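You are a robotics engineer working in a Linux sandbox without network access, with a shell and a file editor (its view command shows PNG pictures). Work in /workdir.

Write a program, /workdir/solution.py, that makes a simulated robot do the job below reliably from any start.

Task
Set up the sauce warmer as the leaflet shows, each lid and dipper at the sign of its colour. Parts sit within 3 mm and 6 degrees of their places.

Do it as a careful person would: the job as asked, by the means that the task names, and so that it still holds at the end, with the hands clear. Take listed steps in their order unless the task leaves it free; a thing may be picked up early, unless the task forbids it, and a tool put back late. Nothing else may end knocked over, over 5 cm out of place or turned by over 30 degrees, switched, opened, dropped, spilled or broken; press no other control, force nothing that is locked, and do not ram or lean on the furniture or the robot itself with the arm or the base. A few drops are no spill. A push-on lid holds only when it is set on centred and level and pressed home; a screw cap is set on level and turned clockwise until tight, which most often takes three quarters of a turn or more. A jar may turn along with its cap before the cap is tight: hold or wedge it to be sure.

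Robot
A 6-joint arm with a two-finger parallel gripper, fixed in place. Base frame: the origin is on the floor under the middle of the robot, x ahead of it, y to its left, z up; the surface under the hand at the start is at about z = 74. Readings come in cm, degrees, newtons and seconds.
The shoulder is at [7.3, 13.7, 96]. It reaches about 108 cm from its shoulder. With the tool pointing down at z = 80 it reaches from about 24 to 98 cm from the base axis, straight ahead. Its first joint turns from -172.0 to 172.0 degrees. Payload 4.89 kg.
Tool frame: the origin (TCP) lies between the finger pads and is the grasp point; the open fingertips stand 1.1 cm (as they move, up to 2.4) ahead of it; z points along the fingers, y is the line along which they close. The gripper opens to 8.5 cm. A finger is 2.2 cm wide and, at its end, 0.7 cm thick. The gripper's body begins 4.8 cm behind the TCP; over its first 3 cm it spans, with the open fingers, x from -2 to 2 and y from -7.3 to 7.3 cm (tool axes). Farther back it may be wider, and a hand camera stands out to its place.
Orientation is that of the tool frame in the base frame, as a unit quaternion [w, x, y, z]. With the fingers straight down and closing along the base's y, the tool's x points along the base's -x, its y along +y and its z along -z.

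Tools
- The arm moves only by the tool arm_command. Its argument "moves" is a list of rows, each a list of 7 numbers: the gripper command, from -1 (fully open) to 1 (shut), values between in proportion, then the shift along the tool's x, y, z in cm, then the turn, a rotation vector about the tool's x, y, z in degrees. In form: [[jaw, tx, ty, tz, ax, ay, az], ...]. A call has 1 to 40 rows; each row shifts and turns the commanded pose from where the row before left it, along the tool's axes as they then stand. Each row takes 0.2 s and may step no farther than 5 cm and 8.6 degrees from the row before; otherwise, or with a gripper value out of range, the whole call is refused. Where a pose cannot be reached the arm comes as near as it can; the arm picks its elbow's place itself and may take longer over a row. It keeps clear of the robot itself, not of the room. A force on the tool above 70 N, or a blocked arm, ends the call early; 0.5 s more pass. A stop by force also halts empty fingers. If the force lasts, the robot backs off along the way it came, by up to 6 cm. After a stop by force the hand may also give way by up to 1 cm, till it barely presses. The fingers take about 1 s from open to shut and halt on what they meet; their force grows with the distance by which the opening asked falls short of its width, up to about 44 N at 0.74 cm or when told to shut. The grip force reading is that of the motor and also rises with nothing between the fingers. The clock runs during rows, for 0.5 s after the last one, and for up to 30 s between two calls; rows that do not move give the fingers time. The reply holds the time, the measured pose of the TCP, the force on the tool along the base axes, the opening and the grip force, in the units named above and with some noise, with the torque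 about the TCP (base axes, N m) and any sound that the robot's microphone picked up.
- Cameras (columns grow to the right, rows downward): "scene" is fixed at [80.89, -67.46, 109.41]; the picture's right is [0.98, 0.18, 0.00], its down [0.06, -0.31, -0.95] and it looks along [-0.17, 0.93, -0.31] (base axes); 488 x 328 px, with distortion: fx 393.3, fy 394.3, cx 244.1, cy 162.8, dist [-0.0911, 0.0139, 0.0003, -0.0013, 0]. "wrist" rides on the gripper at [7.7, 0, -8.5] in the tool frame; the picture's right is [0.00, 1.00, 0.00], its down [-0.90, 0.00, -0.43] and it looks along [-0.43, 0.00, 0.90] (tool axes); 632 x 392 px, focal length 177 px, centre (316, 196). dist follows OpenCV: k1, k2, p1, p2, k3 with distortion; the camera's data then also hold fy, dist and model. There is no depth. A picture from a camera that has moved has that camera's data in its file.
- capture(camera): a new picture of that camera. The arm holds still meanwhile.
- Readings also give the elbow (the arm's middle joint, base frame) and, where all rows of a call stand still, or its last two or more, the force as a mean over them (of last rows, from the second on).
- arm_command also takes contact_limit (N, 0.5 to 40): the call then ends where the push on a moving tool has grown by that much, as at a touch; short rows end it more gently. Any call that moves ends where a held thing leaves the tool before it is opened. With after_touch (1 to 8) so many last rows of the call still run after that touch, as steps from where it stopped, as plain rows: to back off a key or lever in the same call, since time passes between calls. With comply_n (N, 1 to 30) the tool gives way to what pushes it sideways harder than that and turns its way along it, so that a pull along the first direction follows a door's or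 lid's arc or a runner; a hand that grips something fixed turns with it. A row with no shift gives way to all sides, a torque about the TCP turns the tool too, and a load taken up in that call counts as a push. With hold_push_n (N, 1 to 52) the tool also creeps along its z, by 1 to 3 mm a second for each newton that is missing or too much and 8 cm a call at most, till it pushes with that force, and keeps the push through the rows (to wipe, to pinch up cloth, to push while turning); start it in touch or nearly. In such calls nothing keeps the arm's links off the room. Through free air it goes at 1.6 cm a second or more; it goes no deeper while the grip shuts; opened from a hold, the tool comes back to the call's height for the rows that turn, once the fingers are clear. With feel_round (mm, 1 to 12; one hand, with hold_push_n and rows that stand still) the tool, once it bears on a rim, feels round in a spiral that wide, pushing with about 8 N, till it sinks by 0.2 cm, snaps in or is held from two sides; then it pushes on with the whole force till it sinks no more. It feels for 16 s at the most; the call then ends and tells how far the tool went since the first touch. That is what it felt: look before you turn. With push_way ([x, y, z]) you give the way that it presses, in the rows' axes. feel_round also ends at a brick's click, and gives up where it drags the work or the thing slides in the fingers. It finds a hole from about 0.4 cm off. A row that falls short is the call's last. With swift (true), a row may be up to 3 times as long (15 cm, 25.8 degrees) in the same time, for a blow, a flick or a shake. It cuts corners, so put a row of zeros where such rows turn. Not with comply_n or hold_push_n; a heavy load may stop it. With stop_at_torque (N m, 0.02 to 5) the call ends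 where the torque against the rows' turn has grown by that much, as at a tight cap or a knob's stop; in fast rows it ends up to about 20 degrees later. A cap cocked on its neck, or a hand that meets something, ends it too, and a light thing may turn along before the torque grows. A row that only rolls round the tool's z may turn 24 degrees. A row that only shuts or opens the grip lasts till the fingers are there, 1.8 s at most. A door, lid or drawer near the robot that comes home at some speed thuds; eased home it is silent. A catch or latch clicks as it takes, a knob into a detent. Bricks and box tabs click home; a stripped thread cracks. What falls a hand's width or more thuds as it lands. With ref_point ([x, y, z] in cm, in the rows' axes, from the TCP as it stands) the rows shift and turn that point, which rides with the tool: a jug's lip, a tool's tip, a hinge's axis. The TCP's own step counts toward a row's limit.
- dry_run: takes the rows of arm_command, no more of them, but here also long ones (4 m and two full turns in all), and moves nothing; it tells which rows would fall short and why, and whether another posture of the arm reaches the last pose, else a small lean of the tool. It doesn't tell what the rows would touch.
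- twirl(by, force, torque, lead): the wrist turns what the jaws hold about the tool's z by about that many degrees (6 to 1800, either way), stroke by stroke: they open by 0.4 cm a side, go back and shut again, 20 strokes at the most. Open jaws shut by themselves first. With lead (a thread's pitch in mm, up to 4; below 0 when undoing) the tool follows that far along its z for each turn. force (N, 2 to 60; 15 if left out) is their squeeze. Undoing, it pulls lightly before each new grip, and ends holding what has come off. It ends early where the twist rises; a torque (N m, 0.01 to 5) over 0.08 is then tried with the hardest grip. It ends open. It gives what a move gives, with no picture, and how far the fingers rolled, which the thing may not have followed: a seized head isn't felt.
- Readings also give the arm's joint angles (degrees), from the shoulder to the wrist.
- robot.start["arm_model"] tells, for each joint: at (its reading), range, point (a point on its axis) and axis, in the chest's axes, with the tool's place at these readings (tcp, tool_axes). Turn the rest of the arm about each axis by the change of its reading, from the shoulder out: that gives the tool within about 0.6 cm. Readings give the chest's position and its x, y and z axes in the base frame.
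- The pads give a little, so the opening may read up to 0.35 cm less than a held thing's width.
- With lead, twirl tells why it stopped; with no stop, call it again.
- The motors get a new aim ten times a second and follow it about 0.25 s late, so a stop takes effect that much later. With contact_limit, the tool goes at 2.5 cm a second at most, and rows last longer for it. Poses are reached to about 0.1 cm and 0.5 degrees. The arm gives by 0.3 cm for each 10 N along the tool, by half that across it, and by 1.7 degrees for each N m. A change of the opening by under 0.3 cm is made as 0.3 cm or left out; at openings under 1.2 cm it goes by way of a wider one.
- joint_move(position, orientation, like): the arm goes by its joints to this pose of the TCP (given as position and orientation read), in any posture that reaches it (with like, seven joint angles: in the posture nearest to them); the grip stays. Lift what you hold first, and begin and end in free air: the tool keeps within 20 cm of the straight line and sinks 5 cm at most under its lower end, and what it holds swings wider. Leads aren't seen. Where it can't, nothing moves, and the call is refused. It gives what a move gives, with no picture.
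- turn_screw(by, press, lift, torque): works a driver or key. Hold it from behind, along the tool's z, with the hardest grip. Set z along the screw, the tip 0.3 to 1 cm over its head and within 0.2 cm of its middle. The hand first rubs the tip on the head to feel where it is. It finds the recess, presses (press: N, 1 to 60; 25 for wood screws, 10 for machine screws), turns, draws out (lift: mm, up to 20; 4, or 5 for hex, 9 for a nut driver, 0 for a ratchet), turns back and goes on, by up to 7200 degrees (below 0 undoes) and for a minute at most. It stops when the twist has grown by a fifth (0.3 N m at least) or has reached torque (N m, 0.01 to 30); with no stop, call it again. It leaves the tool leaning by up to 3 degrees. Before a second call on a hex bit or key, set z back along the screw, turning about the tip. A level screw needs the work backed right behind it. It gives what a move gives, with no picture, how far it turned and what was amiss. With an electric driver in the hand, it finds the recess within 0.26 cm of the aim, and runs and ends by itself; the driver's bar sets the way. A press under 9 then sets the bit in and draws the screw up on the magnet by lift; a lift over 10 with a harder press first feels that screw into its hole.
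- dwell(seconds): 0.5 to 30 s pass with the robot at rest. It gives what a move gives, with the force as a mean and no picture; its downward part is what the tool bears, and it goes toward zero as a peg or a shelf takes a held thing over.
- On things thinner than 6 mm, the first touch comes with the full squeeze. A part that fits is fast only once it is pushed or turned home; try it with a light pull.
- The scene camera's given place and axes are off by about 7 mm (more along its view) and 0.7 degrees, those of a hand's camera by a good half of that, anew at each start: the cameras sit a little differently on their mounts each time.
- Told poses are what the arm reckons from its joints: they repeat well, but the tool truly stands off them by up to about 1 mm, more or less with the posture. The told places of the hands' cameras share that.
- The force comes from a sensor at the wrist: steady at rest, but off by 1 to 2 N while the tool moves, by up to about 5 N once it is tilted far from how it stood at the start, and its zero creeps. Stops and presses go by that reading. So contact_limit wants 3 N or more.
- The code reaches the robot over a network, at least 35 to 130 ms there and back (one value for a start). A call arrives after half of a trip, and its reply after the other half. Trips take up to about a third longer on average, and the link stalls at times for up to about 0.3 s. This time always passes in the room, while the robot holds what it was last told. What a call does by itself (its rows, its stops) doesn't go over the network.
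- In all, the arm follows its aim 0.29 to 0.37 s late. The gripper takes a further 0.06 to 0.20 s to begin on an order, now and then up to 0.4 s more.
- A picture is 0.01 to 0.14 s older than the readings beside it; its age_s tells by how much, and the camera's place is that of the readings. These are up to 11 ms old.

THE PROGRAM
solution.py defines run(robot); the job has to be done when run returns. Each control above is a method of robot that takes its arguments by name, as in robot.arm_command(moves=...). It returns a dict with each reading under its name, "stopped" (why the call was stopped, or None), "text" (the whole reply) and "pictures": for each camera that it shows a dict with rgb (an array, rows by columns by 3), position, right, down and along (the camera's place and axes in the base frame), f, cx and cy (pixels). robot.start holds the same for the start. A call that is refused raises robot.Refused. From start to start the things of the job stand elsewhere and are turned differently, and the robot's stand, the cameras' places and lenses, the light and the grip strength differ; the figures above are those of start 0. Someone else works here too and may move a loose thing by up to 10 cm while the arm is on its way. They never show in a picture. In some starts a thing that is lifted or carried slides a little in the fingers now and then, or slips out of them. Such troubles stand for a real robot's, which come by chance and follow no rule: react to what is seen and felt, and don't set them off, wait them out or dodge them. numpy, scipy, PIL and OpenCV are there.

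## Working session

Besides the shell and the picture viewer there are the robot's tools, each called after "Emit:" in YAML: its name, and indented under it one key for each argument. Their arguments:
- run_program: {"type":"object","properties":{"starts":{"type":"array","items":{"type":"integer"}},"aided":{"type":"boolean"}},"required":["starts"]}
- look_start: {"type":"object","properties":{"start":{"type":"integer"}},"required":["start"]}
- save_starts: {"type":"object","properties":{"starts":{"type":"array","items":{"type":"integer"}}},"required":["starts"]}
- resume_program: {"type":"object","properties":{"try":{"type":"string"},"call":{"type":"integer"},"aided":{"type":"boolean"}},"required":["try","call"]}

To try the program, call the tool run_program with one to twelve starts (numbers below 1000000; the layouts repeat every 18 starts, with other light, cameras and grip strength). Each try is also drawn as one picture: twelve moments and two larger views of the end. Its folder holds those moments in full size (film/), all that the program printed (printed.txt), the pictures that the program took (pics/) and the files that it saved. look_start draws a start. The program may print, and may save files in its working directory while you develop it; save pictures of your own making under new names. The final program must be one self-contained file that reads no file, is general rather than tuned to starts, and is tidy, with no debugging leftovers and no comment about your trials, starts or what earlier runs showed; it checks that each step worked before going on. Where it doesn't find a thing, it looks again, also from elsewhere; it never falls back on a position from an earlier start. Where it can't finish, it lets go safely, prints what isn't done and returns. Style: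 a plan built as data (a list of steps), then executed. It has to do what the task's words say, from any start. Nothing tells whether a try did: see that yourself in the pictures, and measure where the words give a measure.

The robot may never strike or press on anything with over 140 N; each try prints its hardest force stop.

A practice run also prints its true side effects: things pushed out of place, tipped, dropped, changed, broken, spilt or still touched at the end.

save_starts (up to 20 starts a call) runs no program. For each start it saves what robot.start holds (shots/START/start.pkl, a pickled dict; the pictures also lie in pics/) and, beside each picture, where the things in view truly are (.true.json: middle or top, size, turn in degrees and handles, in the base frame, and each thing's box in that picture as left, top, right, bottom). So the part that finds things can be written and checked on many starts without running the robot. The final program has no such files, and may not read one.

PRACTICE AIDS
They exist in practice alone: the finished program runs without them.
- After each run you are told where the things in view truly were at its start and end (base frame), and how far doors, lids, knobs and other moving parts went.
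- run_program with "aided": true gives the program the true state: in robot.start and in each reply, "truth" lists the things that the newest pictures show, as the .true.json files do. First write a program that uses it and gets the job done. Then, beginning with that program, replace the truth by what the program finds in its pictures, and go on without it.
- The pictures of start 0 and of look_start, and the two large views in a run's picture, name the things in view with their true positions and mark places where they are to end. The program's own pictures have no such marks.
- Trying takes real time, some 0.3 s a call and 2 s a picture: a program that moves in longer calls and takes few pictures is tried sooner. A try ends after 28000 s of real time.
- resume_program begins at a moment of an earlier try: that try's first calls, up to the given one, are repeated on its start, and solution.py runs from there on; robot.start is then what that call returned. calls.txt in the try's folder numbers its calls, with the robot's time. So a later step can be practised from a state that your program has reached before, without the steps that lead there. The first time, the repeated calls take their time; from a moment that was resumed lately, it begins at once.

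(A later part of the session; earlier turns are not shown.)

View /workdir/v/m_scene0.png

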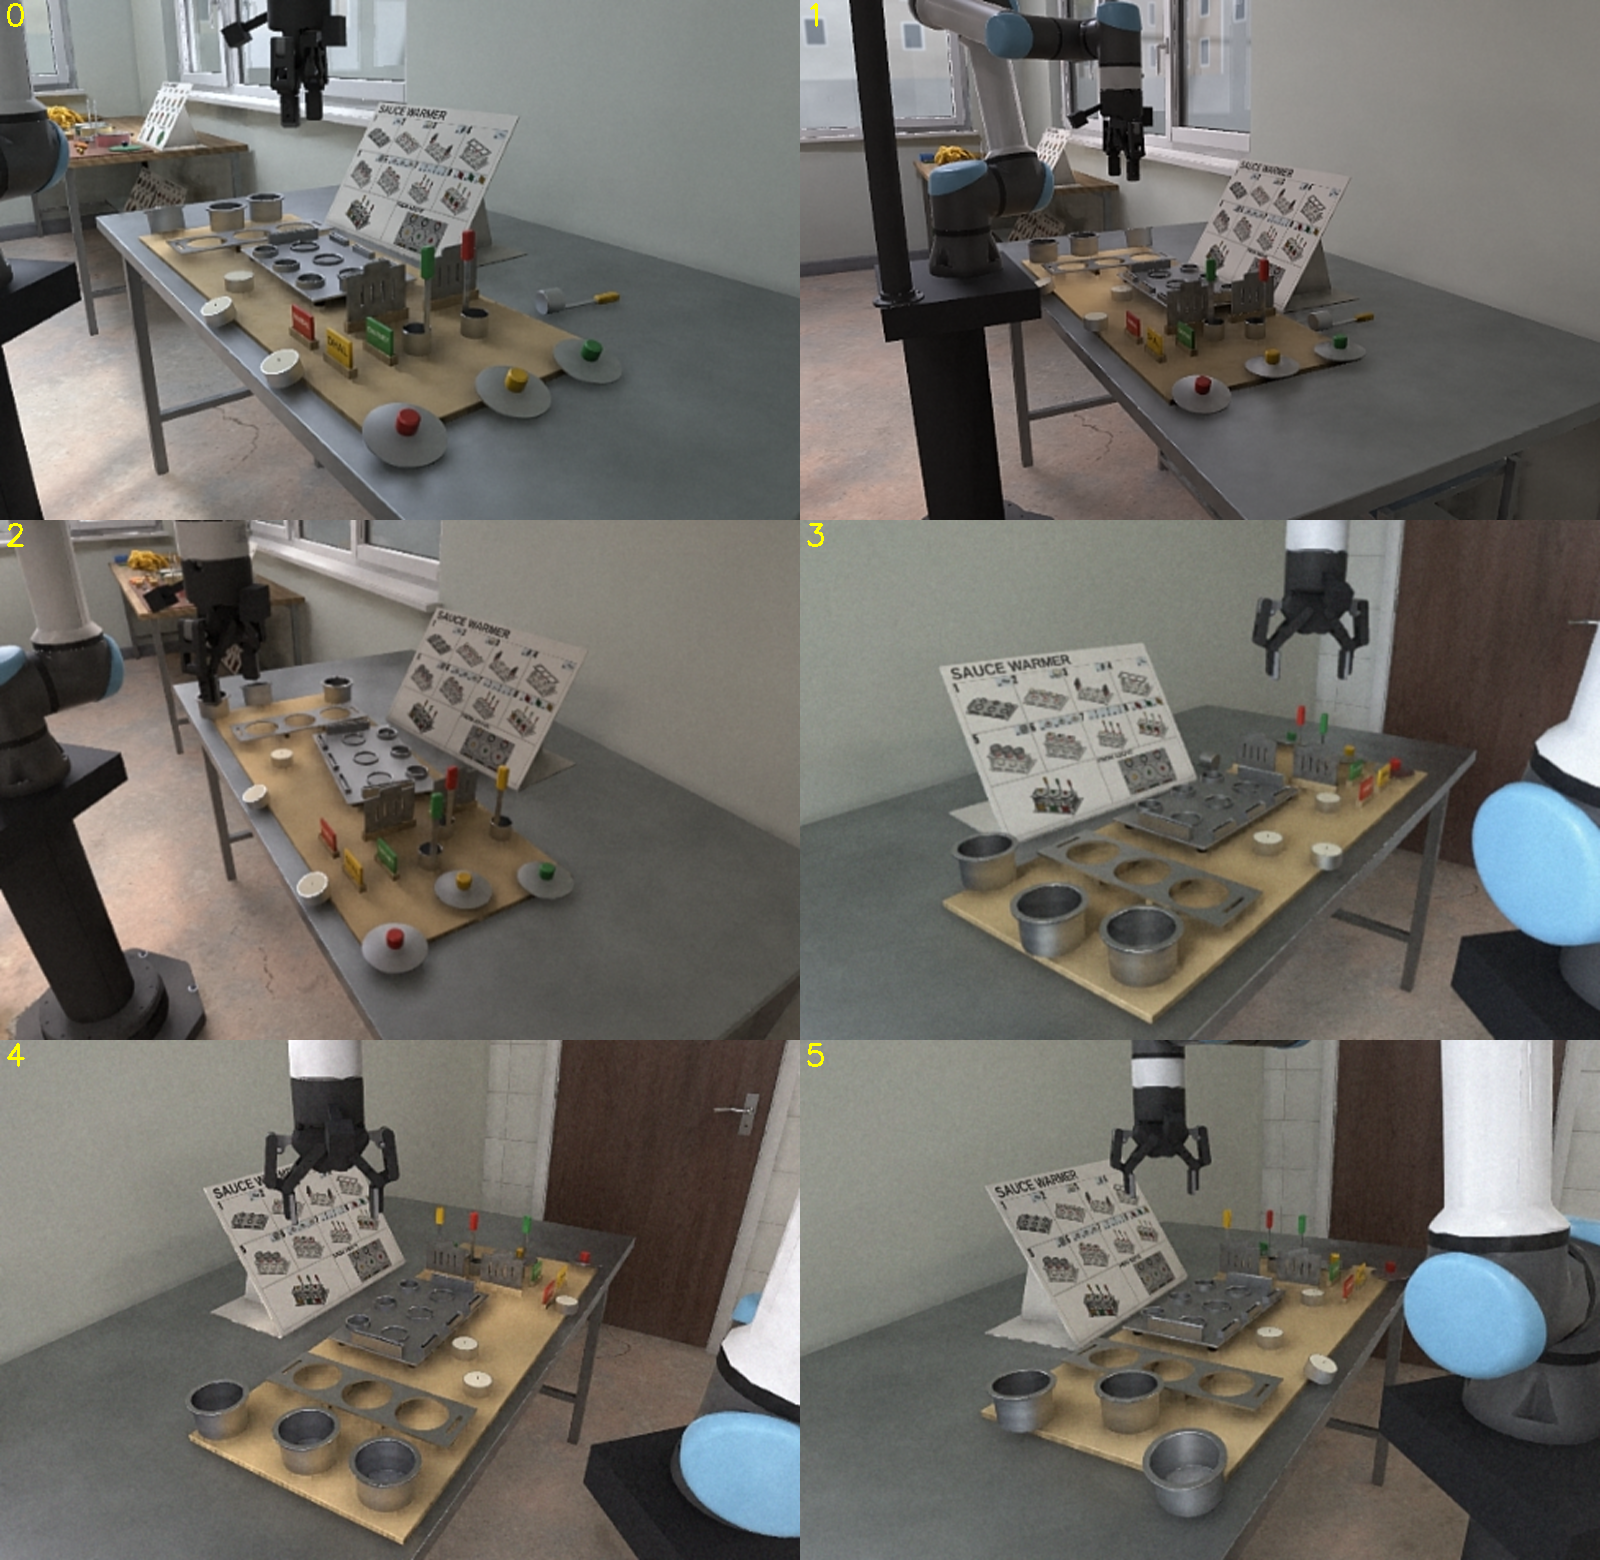

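View /workdir/v/m_wrist0.png

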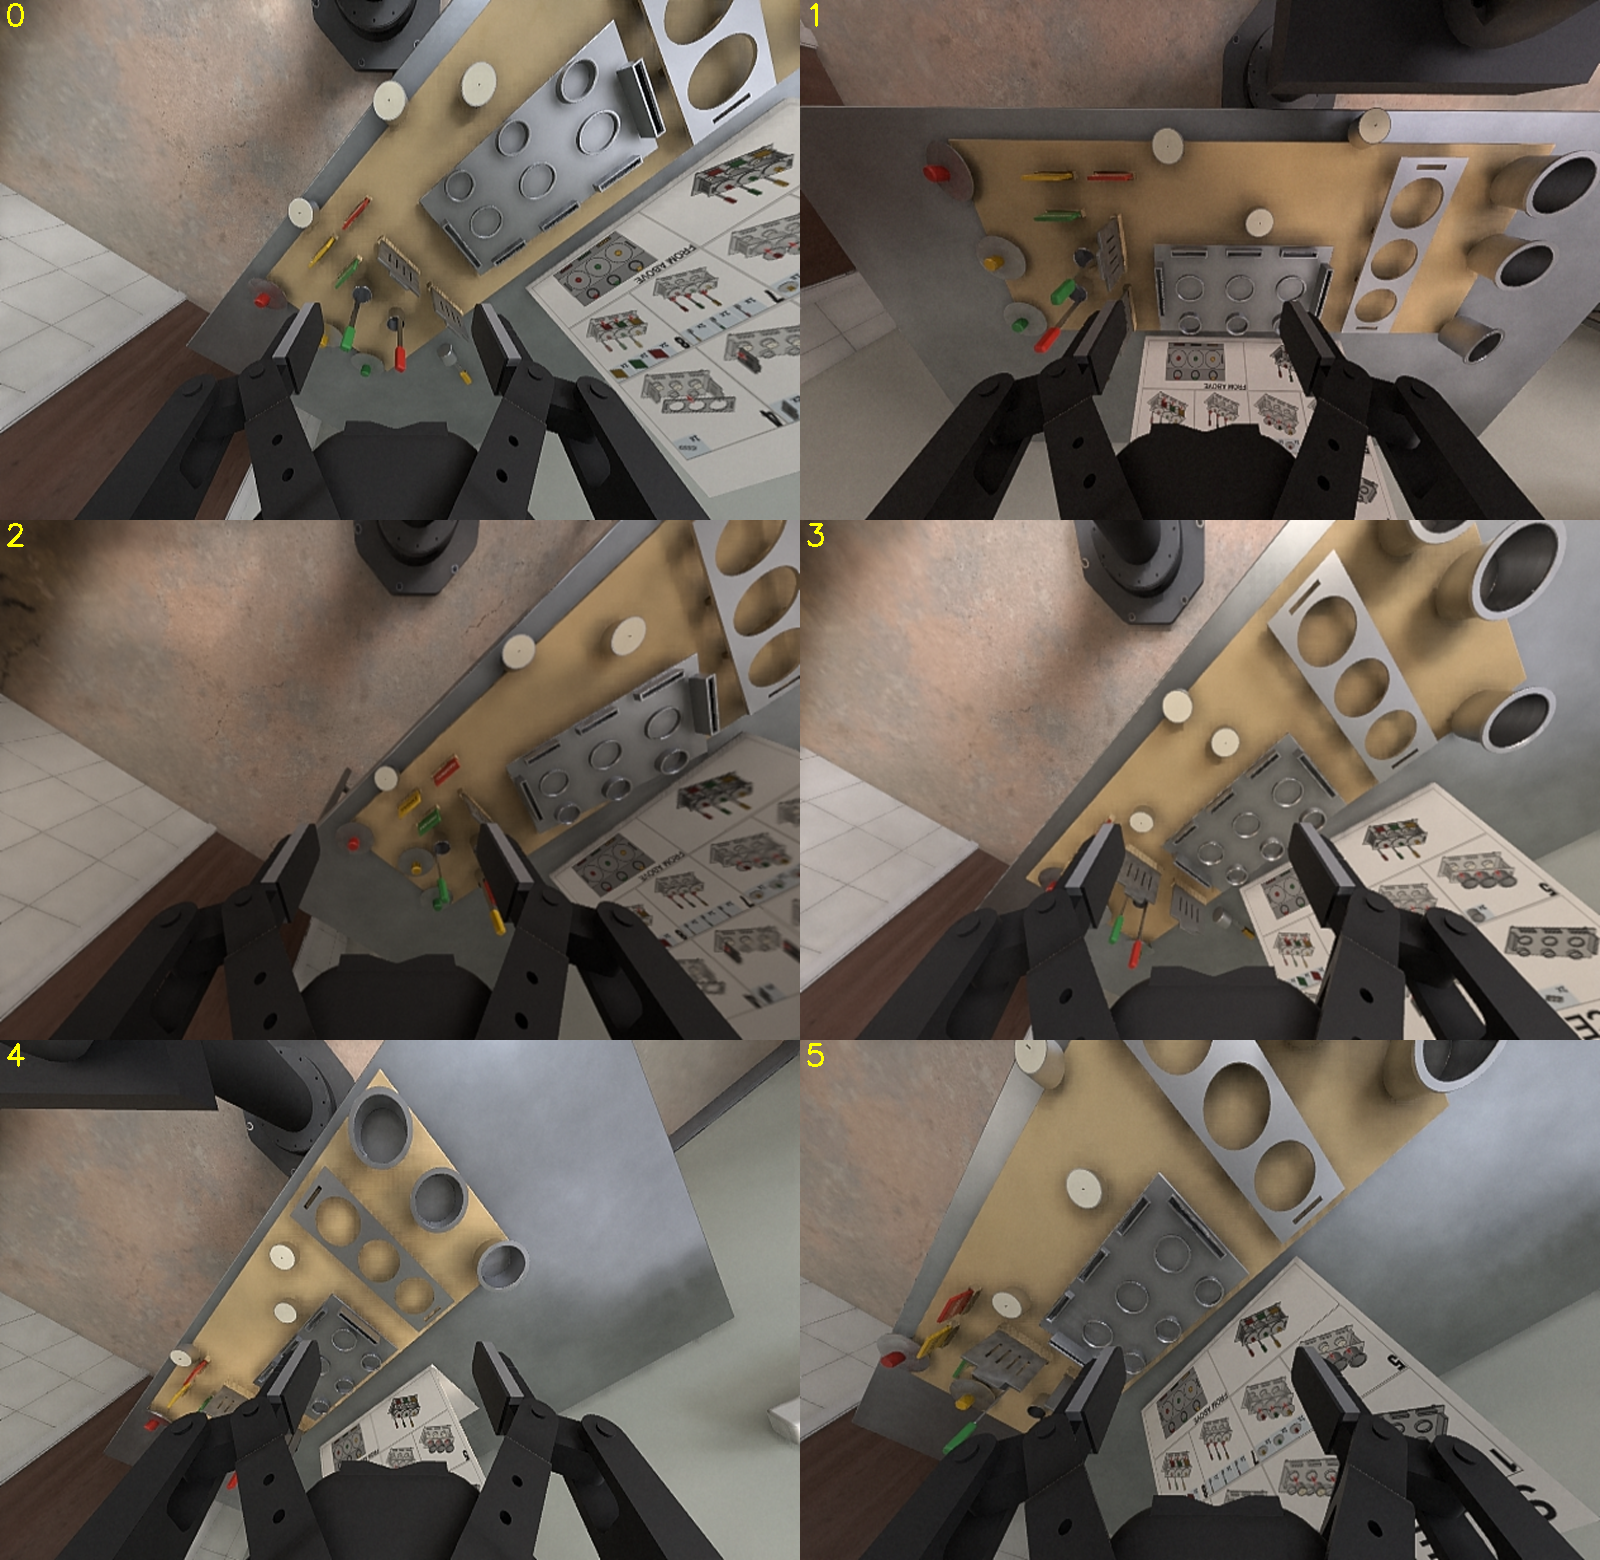

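```bash
cd /workdir; python3 - <<'E'
import json,pickle,numpy as np
for s in range(18):
    T={}
    for n in ('scene','wrist'):
        for t in json.load(open(f'shots/{s}/pics/000_{n}.true.json'))['things']:
            T[(t['name'],tuple(t['centre']))]=t
    sg=[t for t in T.values() if t['name']=='red sambal sign']
    if not sg: print(s,'nosign'); continue
    a=np.radians(sg[0]['yaw']); o=np.array(sg[0]['centre'][:2]); R=np.array([[np.cos(a),np.sin(a)],[-np.sin(a),np.cos(a)]])
    print('==',s,'sign',o,sg[0]['yaw'],'robot at',np.round(R@(-o),1))
    out=[]
    for k in sorted(T):
        t=T[k]; p=R@(np.array(t['centre'][:2])-o)
        nm=''.join(w[:2] for w in t['name'].split())
        out.append(f"{nm}({p[0]:.0f},{p[1]:.0f}"+(f",z{t['centre'][2]},t{t['tilt']}" if t['tilt'] else '')+(f",y{(t['yaw']-sg[0]['yaw']+180)%360-180:.0f}" if any(w in t['name'] for w in('base','panel','plate','sign','dipper','deck','rack')) else '')+')')
    print(' '.join(out))
E
```

```text
== 0 sign [56.4  1.9] -45.0 robot at [-38.5 -41.2]
grchsi(9,6,y0) grdi(10,10,y-76) grknli(25,24,z76.3,t15) redi(10,19,y98) reknli(25,-2,z76.3,t16) resasi(0,0,y0) sapo(-65,1,z77.4,t18) sapo(-59,12) sapo(-62,22) waba(-23,15,y178) waca(-23,1) waca(-14,-6,z75.7,t18) waca(7,-6,z75.7,t18) yedhsi(9,-0,y0) yedi(11,40,z75.9,t88,y-12) yeknli(25,12,z76.3,t16)
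== 1 sign [ 26.5 -43.5] -90.0 robot at [-43.5 -26.5]
grchsi(9,5,y0) grdi(6,12,y84) grknli(22,26) redi(9,19,y0) reknli(25,-0,z76.3,t15) resasi(0,0,y0) sapo(-61,1) sapo(-63,12) sapo(-66,28,z77.2,t13) waba(-20,19,y0) waca(-36,-6,z75.7,t18) waca(-8,-4) waca(-22,6) yedhsi(9,-0,y0) yedi(10,38,z75.9,t88,y0) yeknli(22,13)
== 2 sign [63.6  2.1] -45.0 robot at [-43.5 -46.5]
grchsi(9,6,y0) grdi(11,12,y-106) grknli(23,24) redi(6,18,y-92) reknli(24,-1) resasi(0,0,y0) sapo(-63,-3) sapo(-66,9,z77.2,t13) sapo(-58,28) waba(-21,18,y-10) waca(-31,3) waca(-19,-6,z75.7,t19) waca(9,-6,z75.7,t18) yedhsi(9,0,y0) yedi(10,26,y-169) yeknli(19,13)
== 3 sign [63.6  2.1] -45.0 robot at [-43.5 -46.5]
grchsi(9,6,y0) grdi(5,10,y6) grknli(25,28,z76.3,t16) redi(8,16,y0) reknli(19,1) resasi(0,0,y0) sapo(-59,1) sapo(-61,12) sapo(-57,29) waba(-20,19,y0) waca(-26,-4) waca(-27,4) waca(-7,4) yedhsi(9,0,y0) yedi(1,40,z75.9,t88,y-2) yeknli(22,12)
== 4 sign [61.  -4.3] -44.0 robot at [-46.9 -39.3]
enpa(1,11,y0) grchsi(9,6,y0) grdi(11,10,y-121) redi(7,19,y-21) reknli(25,-1,z76.4,t17) resasi(0,0,y0) sapo(-59,1) sapo(-59,13) sapo(-60,27) waba(-20,19,y0) waca(-34,0) waca(-26,6) waca(-1,-4) yedhsi(9,-0,y0) yedi(7,28,y-89) yeknli(19,12)
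== 5 sign [57.8 -6.4] -46.0 robot at [-44.8 -37.1]
grchsi(9,6,y0) grdi(9,12,y0) grknli(23,27) redi(11,20,y12) reknli(19,-4) resasi(0,0,y0) sapo(-66,-3,z77.2,t13) sapo(-57,11) sapo(-63,23) waba(-20,19,y0) waca(-34,-6,z75.8,t22) waca(-27,5) waca(-5,5) yedhsi(9,0,y0) yedi(8,29,y93) yeknli(20,9)
== 6 sign [ 58.9 -15.5] -45.0 robot at [-52.6 -30.7]
grchsi(9,6,y0) grdi(9,12,y0) grknli(20,26) redi(9,19,y0) reknli(26,-3,z76.2,t13) resasi(0,0,y0) sapo(-61,-3) sapo(-65,14,z77.3,t15) sapo(-62,28) waba(-20,19,y0) waca(-30,-2) waca(-16,-1) waca(-21,6) yedhsi(9,-0,y0) yedi(11,29,y176) yeknli(19,13)
== 7 sign [ 56.5 -13.3] -46.0 robot at [-48.8 -31.4]
grchsi(9,5,y0) grdi(5,12,y-33) grknli(22,31,z76.3,t16) redi(5,19,y-90) reknli(23,-4) resasi(0,0,y0) sapo(-61,-0) sapo(-63,13) sapo(-66,26,z77.2,t13) waba(-20,19,y0) waca(-32,-0) waca(-22,-4) waca(-9,-1) yedhsi(9,-0,y0) yedi(12,26,y-45) yeknli(21,15)
== 8 sign [51.7 -1.2] -45.0 robot at [-37.4 -35.7]
grchsi(9,6,y0) grdi(9,12,y0) grknli(22,31,z76.3,t14) redi(9,19,y0) reknli(21,-1) resasi(0,0,y0) sapo(-59,0) sapo(-60,14) sapo(-61,24) waba(-20,19,y0) waca(-26,6) waca(-15,5) waca(-7,3) yedhsi(9,0,y0) yedi(9,26,y0) yeknli(25,13,z76.3,t15)
== 9 sign [64.5  0.3] -45.0 robot at [-45.4 -45.8]
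grchsi(9,6,y0) grdi(10,10,y28) grknli(20,31,z76.2,t13) redi(7,20,y53) reknli(23,1) resasi(0,0,y0) sapo(-63,-3) sapo(-59,13) sapo(-58,31,z77.4,t18) waba(-20,19,y0) waca(-26,-4) waca(-27,4) waca(8,-6,z75.7,t19) yedhsi(9,0,y0) yedi(11,40,z75.7,t90,y3) yeknli(22,18)
== 10 sign [ 26.5 -43.5] -90.0 robot at [-43.5 -26.5]
grchsi(9,5,y0) grdi(7,10,y141) grknli(15,30,z76.5,t19) redi(9,19,y0) reknli(20,-4) resasi(0,0,y0) sapo(-60,-0) sapo(-60,13) sapo(-63,26) waba(-20,19,y0) waca(-36,-6,z75.8,t21) waca(-30,4) waca(-20,5) yedhsi(9,-0,y0) yedi(5,29,y115) yeknli(21,16)
== 11 sign [59.6 -9. ] -44.0 robot at [-49.1 -34.9]
grchsi(9,5,y0) grdi(9,12,y0) grknli(18,28) redi(8,19,y98) reknli(25,0,z76.4,t18) resasi(0,0,y0) sapo(-59,1) sapo(-58,15) sapo(-65,29,z77.3,t16) waba(-20,19,y0) waca(-36,1) waca(-29,-0) waca(-3,-6,z75.7,t20) yedhsi(9,-0,y0) yedi(9,26,y0) yeknli(19,12)
== 12 sign [58.3  7.4] -44.0 robot at [-36.8 -45.8]
grchsi(9,5,y0) grdi(9,12,y0) grknli(22,24) redi(9,19,y0) reknli(20,-2) resasi(0,0,y0) sapo(-59,0) sapo(-59,13) sapo(-60,26) waba(-20,19,y0) waca(-29,-6,z75.7,t19) waca(-33,4) waca(-7,-4) yedhsi(9,-0,y0) yedi(6,27,y102) yeknli(19,12)
== 13 sign [60.1 -8.5] -45.0 robot at [-48.5 -36.5]
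grchsi(9,6,y0) grdi(9,12,y0) grknli(23,25) redi(6,22,y170) reknli(19,1) resasi(0,0,y0) sapo(-63,-2) sapo(-64,9) sapo(-62,25) waba(-20,19,y0) waca(-33,0) waca(-23,-3) waca(8,-6,z75.7,t18) yedhsi(9,0,y0) yedi(11,28,y-112) yeknli(19,13)
== 14 sign [72.3 -8.3] -46.0 robot at [-56.2 -46.2]
grchsi(9,5,y0) grdi(9,12,y0) grknli(23,28) redi(9,19,y0) reknli(19,1) resasi(0,0,y0) sapo(-59,1) sapo(-60,12) sapo(-60,25) waba(-24,20,y-175) waca(-19,-6,z75.7,t19) waca(-29,5) waca(-8,4) yedhsi(9,-0,y0) yedi(9,29,y-103) yeknli(19,12)
== 15 sign [58.2 -5.8] -44.0 robot at [-45.9 -36.3]
grchsi(9,5,y0) grdi(9,12,y0) grknli(19,29) redi(9,19,y0) reknli(19,1) resasi(0,0,y0) sapo(-63,0) sapo(-65,13,z77.3,t15) sapo(-63,25) waba(-20,19,y0) waca(-31,-2) waca(-36,5) waca(-16,2) yedhsi(9,-0,y0) yedi(9,26,y0) yeknli(19,12)
== 16 sign [58.5 26.5] 0.0 robot at [-58.5 -26.5]
grchsi(9,6,y0) grdi(9,12,y0) grknli(21,26) redi(5,19,y-140) reknli(24,-4) resasi(0,0,y0) sapo(-64,-4) sapo(-59,12) sapo(-57,24) waba(-20,19,y0) waca(-35,2) waca(-17,-6,z75.7,t18) waca(-16,5) yedhsi(9,0,y0) yedi(10,28,y76) yeknli(25,12,z76.5,t19)
== 17 sign [60.1  5.7] -45.0 robot at [-38.5 -46.5]
grchsi(9,6,y0) grdi(8,10,y63) grknli(19,30,z76.4,t16) redi(8,20,y110) reknli(23,1) resasi(0,0,y0) sapo(-63,-4) sapo(-66,16,z77.2,t13) sapo(-65,30,z77.3,t15) waba(-18,17,y-11) waca(-30,-3) waca(-22,-4) waca(-14,-4) yedhsi(9,-0,y0) yedi(7,40,z75.1,t100,y170) yeknli(25,15,z76.3,t15)
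```

View /workdir/v/m_scene1.png

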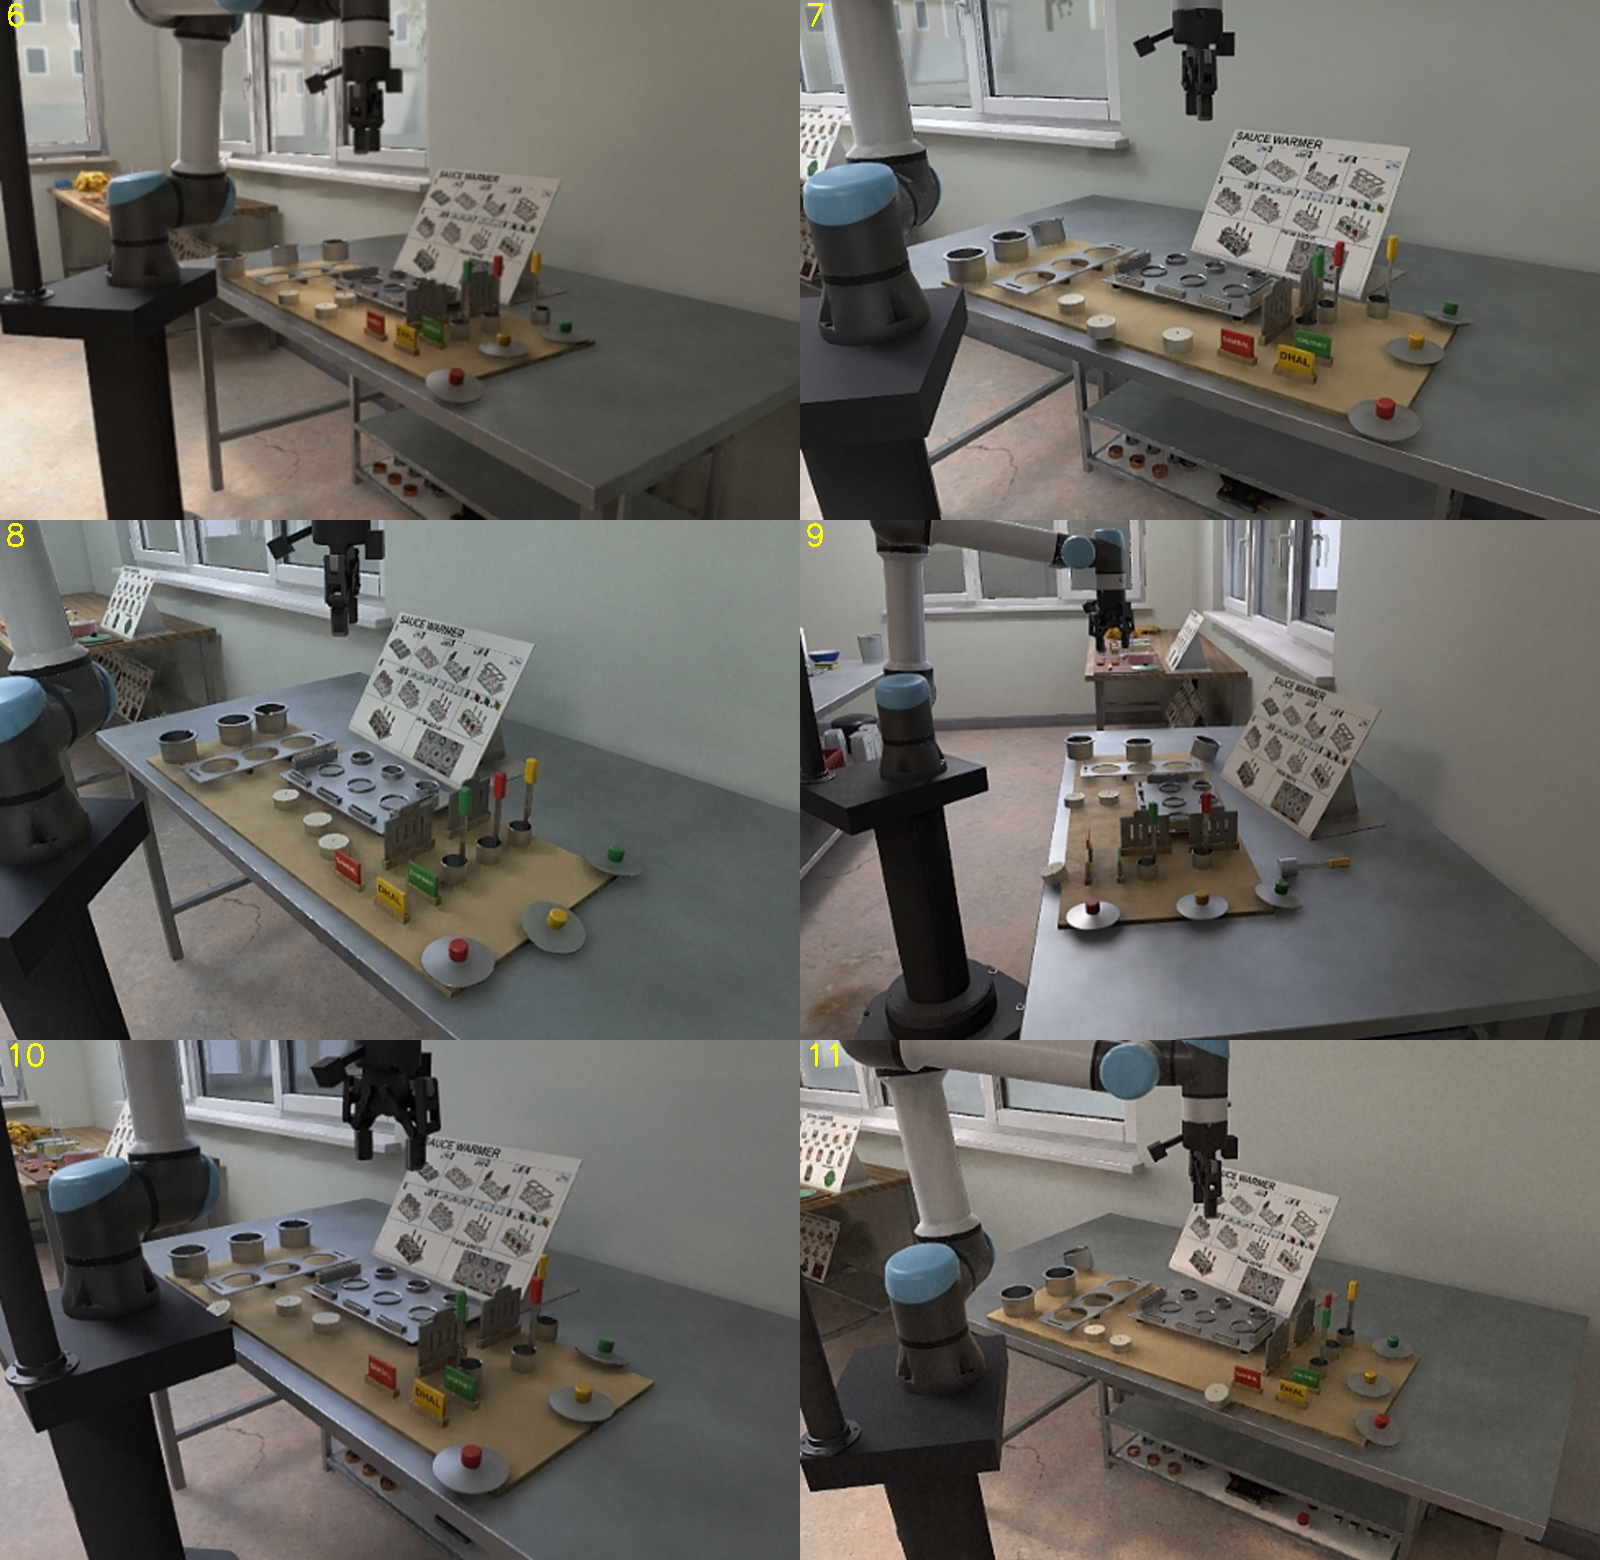

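View /workdir/v/m_scene2.png

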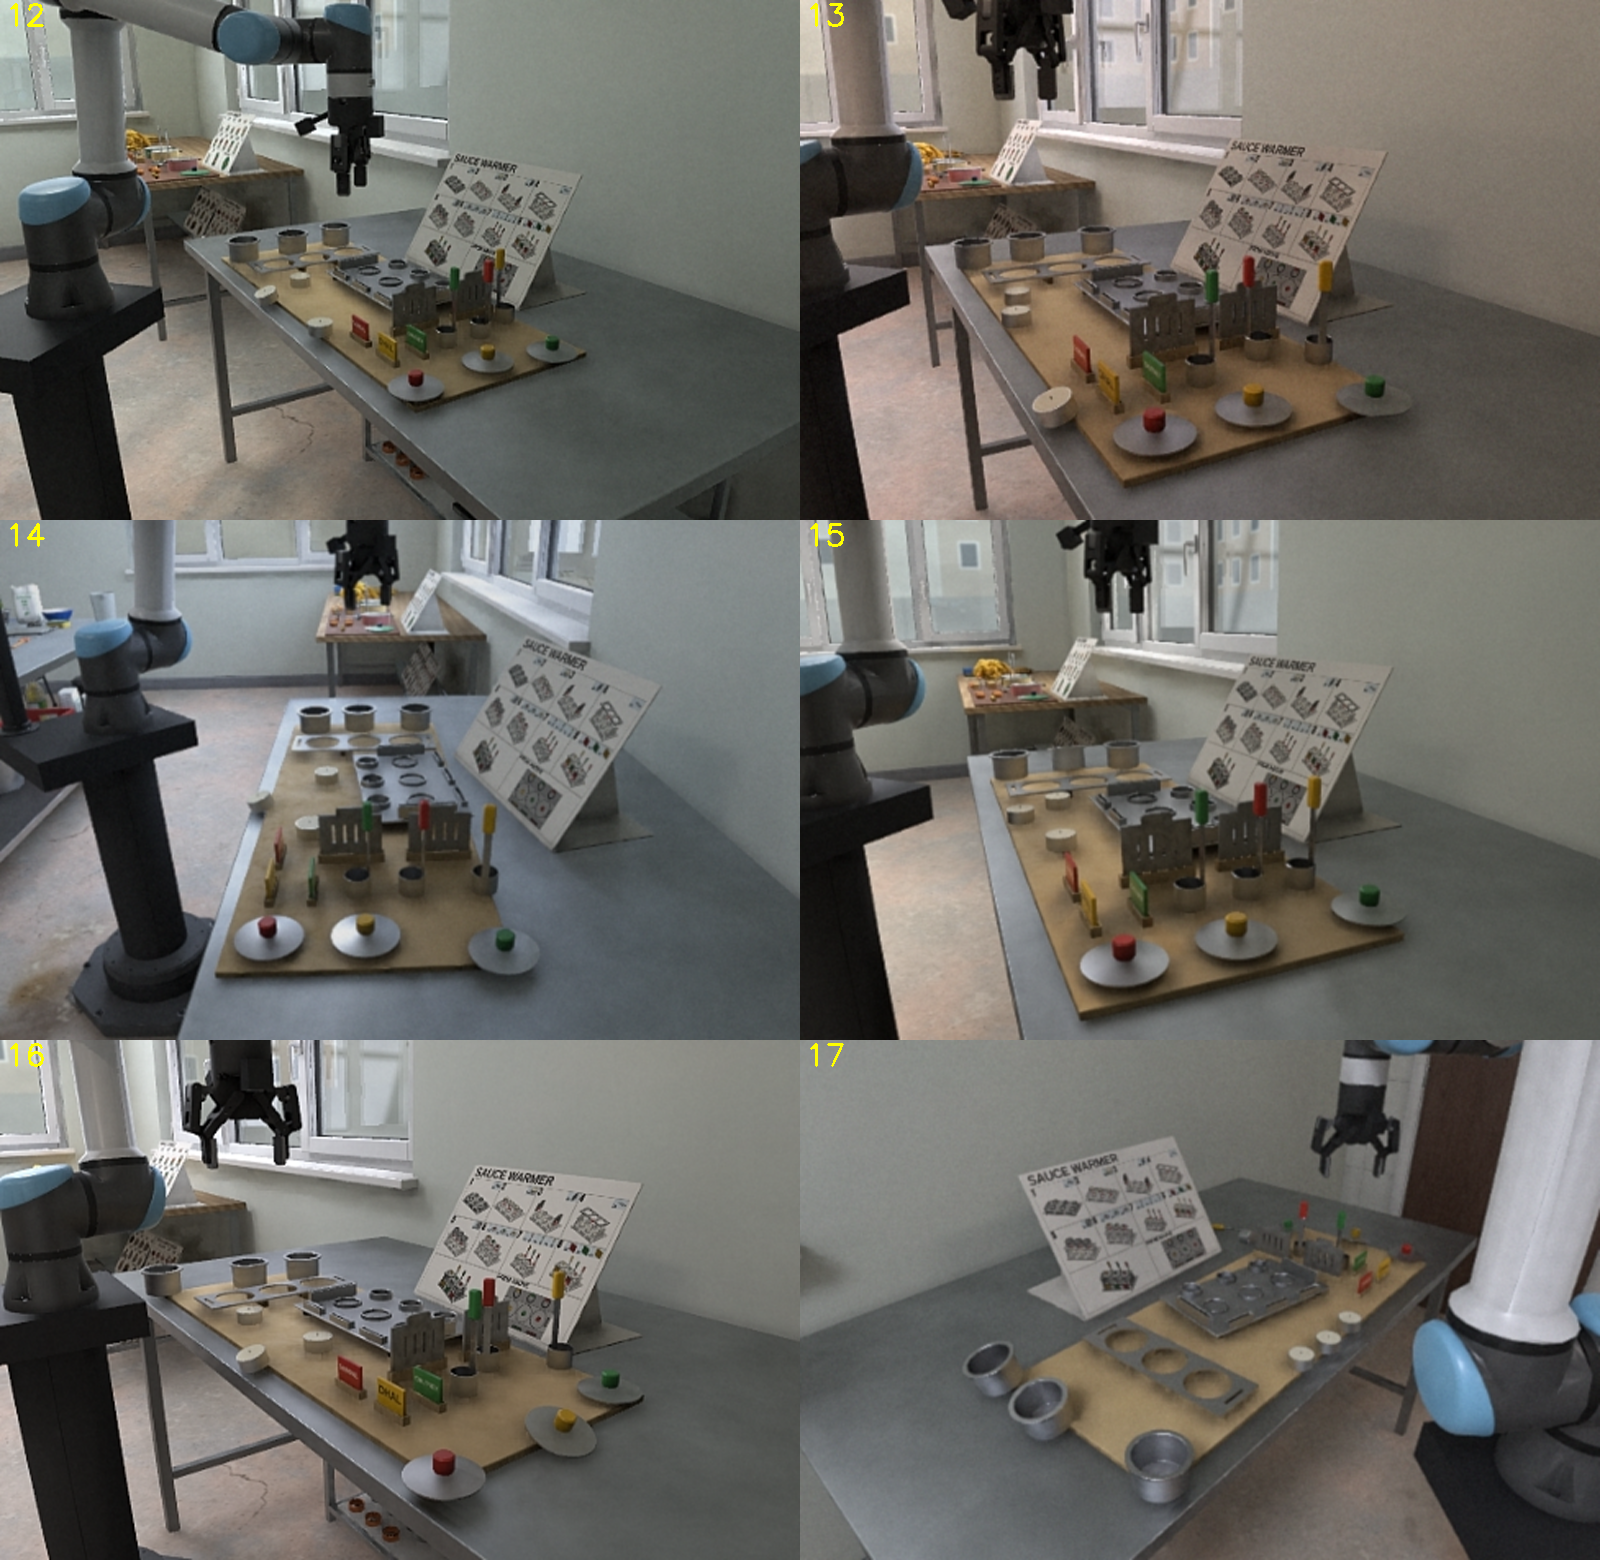

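```bash
cd /workdir; cat > explib.py <<'E'
import numpy as np, pickle, cv2
from scipy.spatial.transform import Rotation as Rot
def Rq(q): return Rot.from_quat([q[1],q[2],q[3],q[0]]).as_matrix()
def Rz(a):
    a=np.radians(a); return np.array([[np.cos(a),-np.sin(a),0],[np.sin(a),np.cos(a),0],[0,0,1]])
def down(yaw): return Rz(yaw)@np.diag([-1.,1,-1])
CAMP=np.array([7.7,0,-8.5]); CAMR=np.array([[0,1,0],[-.902,0,-.4315],[-.4315,0,.902]]).T
class Arm:
    def __init__(s,robot):
        s.r=robot; s.upd(robot.start); s.jaw=-1; s.n=0
    def upd(s,o):
        s.o=o; s.p=np.array(o['position'],float); s.R=Rq(o['orientation']); return o
    def rows(s,p,R,step=4.0,ang=8):
        d=np.asarray(p)-s.p; rv=Rot.from_matrix(s.R.T@R).as_rotvec()
        n=max(1,int(np.ceil(max(np.linalg.norm(d)/step,np.degrees(np.linalg.norm(rv))/ang))))
        out=[];C=s.R
        for i in range(n):
            out.append([s.jaw,*(C.T@d/n),*np.degrees(rv/n)]); C=C@Rot.from_rotvec(rv/n).as_matrix()
        return [[float(x) for x in r] for r in out]
    def go(s,p,R=None,step=4.0,**k):
        R=s.R if R is None else R
        rows=s.rows(p,R,step)
        for i in range(0,len(rows),40):
            o=s.upd(s.r.arm_command(moves=rows[i:i+40],**k))
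            if o['stopped']: print('STOP',o['stopped']); break
        return o
    def grip(s,w):
        s.jaw=float(np.clip(1-2*w/8.5,-1,1)); return s.upd(s.r.arm_command(moves=[[s.jaw,0,0,0,0,0,0]]))
    def cam(s,c,t,up):
        a=np.asarray(t,float)-c; a/=np.linalg.norm(a); d=-np.asarray(up,float); d-=a*(d@a); d/=np.linalg.norm(d)
        C=np.array([np.cross(d,a),d,a]).T; R=C@CAMR.T
        return np.asarray(c)-R@CAMP,R
    def snap(s,name,cam='wrist'):
        o=s.r.capture(camera=cam); s.upd(o)
        pickle.dump(o,open(f'{name}.pkl','wb')); return o
E
cat > head.py <<'E'
E
cat explib.py > solution.py; cat >> solution.py <<'E'
def run(robot):
    import os
    print(os.getcwd(), os.listdir('.'), os.path.exists('/workdir/explib.py'))
    A=Arm(robot)
    print(robot.start['truth'])
    o=A.go([30,-23.5,112],down(0)); print(o['text']); print(o.keys(), o['pictures'].keys())
    o=A.snap('a'); print(o['text'])
    o=A.go([45,-23.5,112],down(0)); print(o['text'])
    A.snap('b')
    o=A.go([35,-23.5,112],down(90)); print(o['text'])
    o=A.go([35,-23.5,112],down(170)); print(o['text'])
    A.snap('c')
    A.snap('d','scene')
E
```

```text
(no output)
```

Emit:
run_program:
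  starts: [1]
  aided: true

```text
start 1: the program crashed; ended at 1 s after 2 calls; force stops 0; side effects: none; picture: runs/003_start1/film.png
truly, at the start (base frame, cm): warmer base middle [45.5, -23.5, 77.0], turned -90.0 degrees; warming candle middle [32.9, -21.4, 76.1], turned 179.0 degrees; sauce pot middle [27.0, 17.4, 77.6], turned 14.0 degrees; yellow knob lid middle [39.9, -65.7, 76.6], turned 138.0 degrees; yellow dipper middle [64.1, -53.0, 75.9], turned -90.0 degrees; yellow dhal sign middle [26.5, -52.5, 77.2], turned -90.0 degrees; warming candle middle [20.5, -7.5, 75.7], turned -27.0 degrees; sauce pot middle [38.4, 19.7, 77.6], turned -81.0 degrees; green knob lid middle [52.8, -65.7, 76.6], turned 45.0 degrees; green dipper middle [38.7, -49.5, 82.0], turned -6.0 degrees; green chutney sign middle [32.0, -52.5, 77.2], turned -90.0 degrees; warming candle middle [22.7, -35.2, 76.1], turned -114.0 degrees; sauce pot middle [54.9, 22.3, 77.2], turned 48.0 degrees; red knob lid middle [26.3, -68.8, 76.3], turned -72.0 degrees; red dipper middle [45.4, -52.5, 82.0], turned -90.0 degrees; red sambal sign middle [26.5, -43.5, 77.2], turned -90.0 degrees
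truly, at the end (base frame, cm): warmer base middle [45.5, -23.5, 77.0], turned -90.0 degrees; warming candle middle [32.9, -21.4, 76.1], turned 179.0 degrees; sauce pot middle [27.0, 17.4, 77.6], turned 14.0 degrees; yellow knob lid middle [39.9, -65.7, 76.6], turned 138.0 degrees; yellow dipper middle [64.1, -53.0, 75.9], turned -90.0 degrees; yellow dhal sign middle [26.5, -52.5, 77.2], turned -90.0 degrees; warming candle middle [20.5, -7.5, 75.7], turned -27.0 degrees; sauce pot middle [38.4, 19.7, 77.6], turned -81.0 degrees; green knob lid middle [52.8, -65.7, 76.6], turned 45.0 degrees; green dipper middle [38.7, -49.5, 82.0], turned -6.0 degrees; green chutney sign middle [32.0, -52.5, 77.2], turned -90.0 degrees; warming candle middle [22.7, -35.2, 76.1], turned -114.0 degrees; sauce pot middle [54.9, 22.3, 77.2], turned 48.0 degrees; red knob lid middle [26.3, -68.8, 76.3], turned -72.0 degrees; red dipper middle [45.4, -52.5, 82.0], turned -90.0 degrees; red sambal sign middle [26.5, -43.5, 77.2], turned -90.0 degrees
9.7, 77.6], 'size': [8.4, 8.2, 5.2], 'yaw': -81.0, 'tilt': 0, 'foot_top_z': [75.0, 80.2]}, {'name': 'green knob lid', 'centre': [52.8, -65.7, 76.6], 'size': [8.2, 8.2, 3.2], 'yaw': 45.0, 'tilt': 0, 'foot_top_z': [75.0, 78.2]}, {'name': 'green dipper', 'centre': [38.7, -49.5, 82.0], 'size': [3.6, 3.9, 14.0], 'yaw': -6.0, 'tilt': 0, 'foot_top_z': [75.0, 89.0]}, {'name': 'green chutney sign', 'centre': [32.0, -52.5, 77.2], 'size': [5.2, 0.5, 4.4], 'yaw': -90.0, 'tilt': 0, 'foot_top_z': [75.0, 79.4]}, {'name': 'warming candle', 'centre': [22.7, -35.2, 76.1], 'size': [4.4, 4.4, 2.2], 'yaw': -114.0, 'tilt': 0, 'foot_top_z': [75.0, 77.2]}, {'name': 'sauce pot', 'centre': [54.9, 22.3, 77.2], 'size': [8.4, 8.2, 5.2], 'yaw': 48.0, 'tilt': 13, 'foot_top_z':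 [73.4, 81.1]}, {'name': 'red knob lid', 'centre': [26.3, -68.8, 76.3], 'size': [8.2, 8.2, 3.2], 'yaw': -72.0, 'tilt': 15, 'foot_top_z': [73.5, 79.1]}, {'name': 'red dipper', 'centre': [45.4, -52.5, 82.0], 'size': [3.6, 3.9, 14.0], 'yaw': -90.0, 'tilt': 0, 'foot_top_z': [75.0, 89.0]}, {'name': 'red sambal sign', 'centre': [26.5, -43.5, 77.2], 'size': [5.2, 0.5, 4.4], 'yaw': -90.0, 'tilt': 0, 'foot_top_z': [75.0, 79.4]}]
clock: 1.3
position: [30.0, -23.51, 112.03]
orientation: [0.0, -0.001, 1.0, -0.003]
ft_force: [-0.5, -0.1, 0.1]
wrist_torque: [0.03, -0.06, -0.02]
gripper_width: 8.51
grip_force: 0.1
joint angles: [-67.8, -25.7, 0.0, 112.9, 87.6, 90.1, -67.9]
elbow: [-0.29, 17.29, 134.29]
joints allow a turn about the tool's z of: [240.0, -100.0]
chest position: [-0.02, -0.01, 95.99]
chest axes: [[1.0, 0.0, 0.0], [0.0, 1.0, 0.0], [0.0, 0.0, 1.0]]
dict_keys(['stopped', 'text', 'clock', 'position', 'orientation', 'ft_force', 'wrist_torque', 'gripper_width', 'grip_force', 'joint angles', 'elbow', "joints allow a turn about the tool's z of", 'chest position', 'chest axes', 'truth', 'pictures']) dict_keys([])
Traceback (most recent call last):
  File "solution.py", line 42, in run
    o=A.snap('a'); print(o['text'])
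  File "solution.py", line 34, in snap
    o=s.r.capture(camera=cam); s.upd(o)
                               ~~~~~^^^
  File "solution.py", line 12, in upd
    s.o=o; s.p=np.array(o['position'],float); s.R=Rq(o['orientation']); return o
                        ~^^^^^^^^^^^^
KeyError: 'position'
```

```bash
cd /workdir; head -c 400 runs/003_start1/printed.txt; ls -R runs/003_start1 | head -40; sed -i "s/o=s.r.capture(camera=cam); s.upd(o)/o=s.r.capture(camera=cam); o['pose']=(s.p,s.R)/" explib.py
cat explib.py > solution.py; cat >> solution.py <<'E'
def run(robot):
    A=Arm(robot)
    o=A.go([30,-23.5,112],down(0))
    o=A.snap('a'); print(o['text'],o.keys())
    o=A.go([35,-23.5,112],down(-85)); print(o['text'])
    o=A.go([35,-23.5,112],down(-170)); print(o['text'])
    A.snap('c')
    for i,(c,t) in enumerate([([44,-23.5,106],[68,-23.5,90])]):
        p,R=A.cam(c,t,[0,0,1]); print(p,R)
        o=A.go(p,R); print(o['text'])
        A.snap('l%d'%i)
    A.snap('d','scene')
E
```

```text
/workdir/runs/003_start1 ['.link', 'solution.py', 'printed.txt', 'pics'] True
[{'name': 'warmer base', 'centre': [45.5, -23.5, 77.0], 'size': [30.0, 17.6, 4.0], 'yaw': -90.0, 'tilt': 0, 'foot_top_z': [75.0, 79.0]}, {'name': 'warming candle', 'centre': [32.9, -21.4, 76.1], 'size': [4.4, 4.4, 2.2], 'yaw': 179.0, 'tilt': 0, 'foot_top_z': [75.0, 77.2]}, {'name': 'sauce pot', 'centre': [27.0, 17.4, 77.runs/003_start1:
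calls.txt
film
film.png
pics
printed.txt
solution.py

runs/003_start1/film:
00_0s.png
01_0s.png
02_0s.png
03_0s.png
04_0s.png
05_0s.png
06_1s.png
07_1s.png
08_1s.png
09_1s.png
10_1s.png
11_1s.png

runs/003_start1/pics:
000_scene.json
000_scene.png
000_wrist.json
000_wrist.png
002_wrist.json
002_wrist.png
```

```bash
cd /workdir; cat explib.py > solution.py; cat >> solution.py <<'E'
def run(robot):
    A=Arm(robot)
    o=A.go([30,-23.5,112],down(0))
    o=A.snap('a'); print(o['text'],o.keys())
    for i,(c,t) in enumerate([([40,-23.5,104],[66,-23.5,98]),([46,-23.5,100],[66,-23.5,98]),([46,-16,100],[66,-16,98]),([46,-31,100],[66,-31,98]),([44,-31,92],[66,-31,86]),([44,-16,92],[66,-16,86])]):
        p,R=A.cam(np.array(c,float),t,[0,0,-1]); print(p)
        o=A.go(p,R,contact_limit=8); print(o['position'])
        A.snap('l%d'%i)
    A.snap('d','scene')
E
```

```text
(no output)
```

Emit:
run_program:
  starts: [1]

```text
start 1: the program ran to its end; ended at 36 s after 15 calls; force stops 0; side effects: none; picture: runs/004_start1/film.png
truly, at the start (base frame, cm): warmer base middle [45.5, -23.5, 77.0], turned -90.0 degrees; warming candle middle [32.9, -21.4, 76.1], turned 179.0 degrees; sauce pot middle [27.0, 17.4, 77.6], turned 14.0 degrees; yellow knob lid middle [39.9, -65.7, 76.6], turned 138.0 degrees; yellow dipper middle [64.1, -53.0, 75.9], turned -90.0 degrees; yellow dhal sign middle [26.5, -52.5, 77.2], turned -90.0 degrees; warming candle middle [20.5, -7.5, 75.7], turned -27.0 degrees; sauce pot middle [38.4, 19.7, 77.6], turned -81.0 degrees; green knob lid middle [52.8, -65.7, 76.6], turned 45.0 degrees; green dipper middle [38.7, -49.5, 82.0], turned -6.0 degrees; green chutney sign middle [32.0, -52.5, 77.2], turned -90.0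 degrees; warming candle middle [22.7, -35.2, 76.1], turned -114.0 degrees; sauce pot middle [54.9, 22.3, 77.2], turned 48.0 degrees; red knob lid middle [26.3, -68.8, 76.3], turned -72.0 degrees; red dipper middle [45.4, -52.5, 82.0], turned -90.0 degrees; red sambal sign middle [26.5, -43.5, 77.2], turned -90.0 degrees
truly, at the end (base frame, cm): warmer base middle [45.5, -23.5, 77.0], turned -90.0 degrees; warming candle middle [32.9, -21.4, 76.1], turned 179.0 degrees; sauce pot middle [27.0, 17.4, 77.6], turned 14.0 degrees; yellow knob lid middle [39.9, -65.7, 76.6], turned 138.0 degrees; yellow dipper middle [64.1, -53.0, 75.9], turned -90.0 degrees; yellow dhal sign middle [26.5, -52.5, 77.2], turned -90.0 degrees; warming candle middle [20.5, -7.5, 75.7], turned -27.0 degrees; sauce pot middle [38.4, 19.7, 77.6], turned -81.0 degrees; green knob lid middle [52.8, -65.7, 76.6], turned 45.0 degrees; green dipper middle [38.7, -49.5, 82.0], turned -6.0 degrees; green chutney sign middle [32.0, -52.5, 77.2], turned -90.0 degrees; warming candle middle [22.7, -35.2, 76.1], turned -114.0 degrees; sauce pot middle [54.9, 22.3, 77.2], turned 48.0 degrees; red knob lid middle [26.3, -68.8, 76.3], turned -72.0 degrees; red dipper middle [45.4, -52.5, 82.0], turned -90.0 degrees; red sambal sign middle [26.5, -43.5, 77.2], turned -90.0 degrees
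taken dict_keys(['stopped', 'text', 'taken', 'pictures', 'pose'])
[ 51.44513153 -23.5        104.72260851]
[51.48, -23.53, 104.77]
[ 57.26114932 -23.5        102.16788255]
[57.25, -23.5, 102.17]
[ 57.26114932 -16.         102.16788255]
[57.25, -16.0, 102.16]
[ 57.26114932 -31.         102.16788255]
[57.31, -31.05, 102.1]
[ 55.46472702 -31.          92.27061625]
[55.47, -31.01, 92.34]
[ 55.46472702 -16.          92.27061625]
[55.38, -16.04, 92.18]
```

```bash
cd /workdir; python3 - <<'E'
import pickle,cv2,numpy as np
ims=[]
for i in range(6):
    o=pickle.load(open(f'runs/004_start1/l{i}.pkl','rb')); im=o['pictures']['wrist']['rgb'][::-1,::-1,::-1]
    cv2.imwrite(f'v/l{i}.png',im)
    ims.append(im)
cv2.imwrite('v/a.png',cv2.resize(np.vstack([np.hstack(ims[i:i+2]) for i in (0,2,4)]),None,fx=1.25,fy=1.25,interpolation=cv2.INTER_CUBIC))
E
```

```text
(no output)
```

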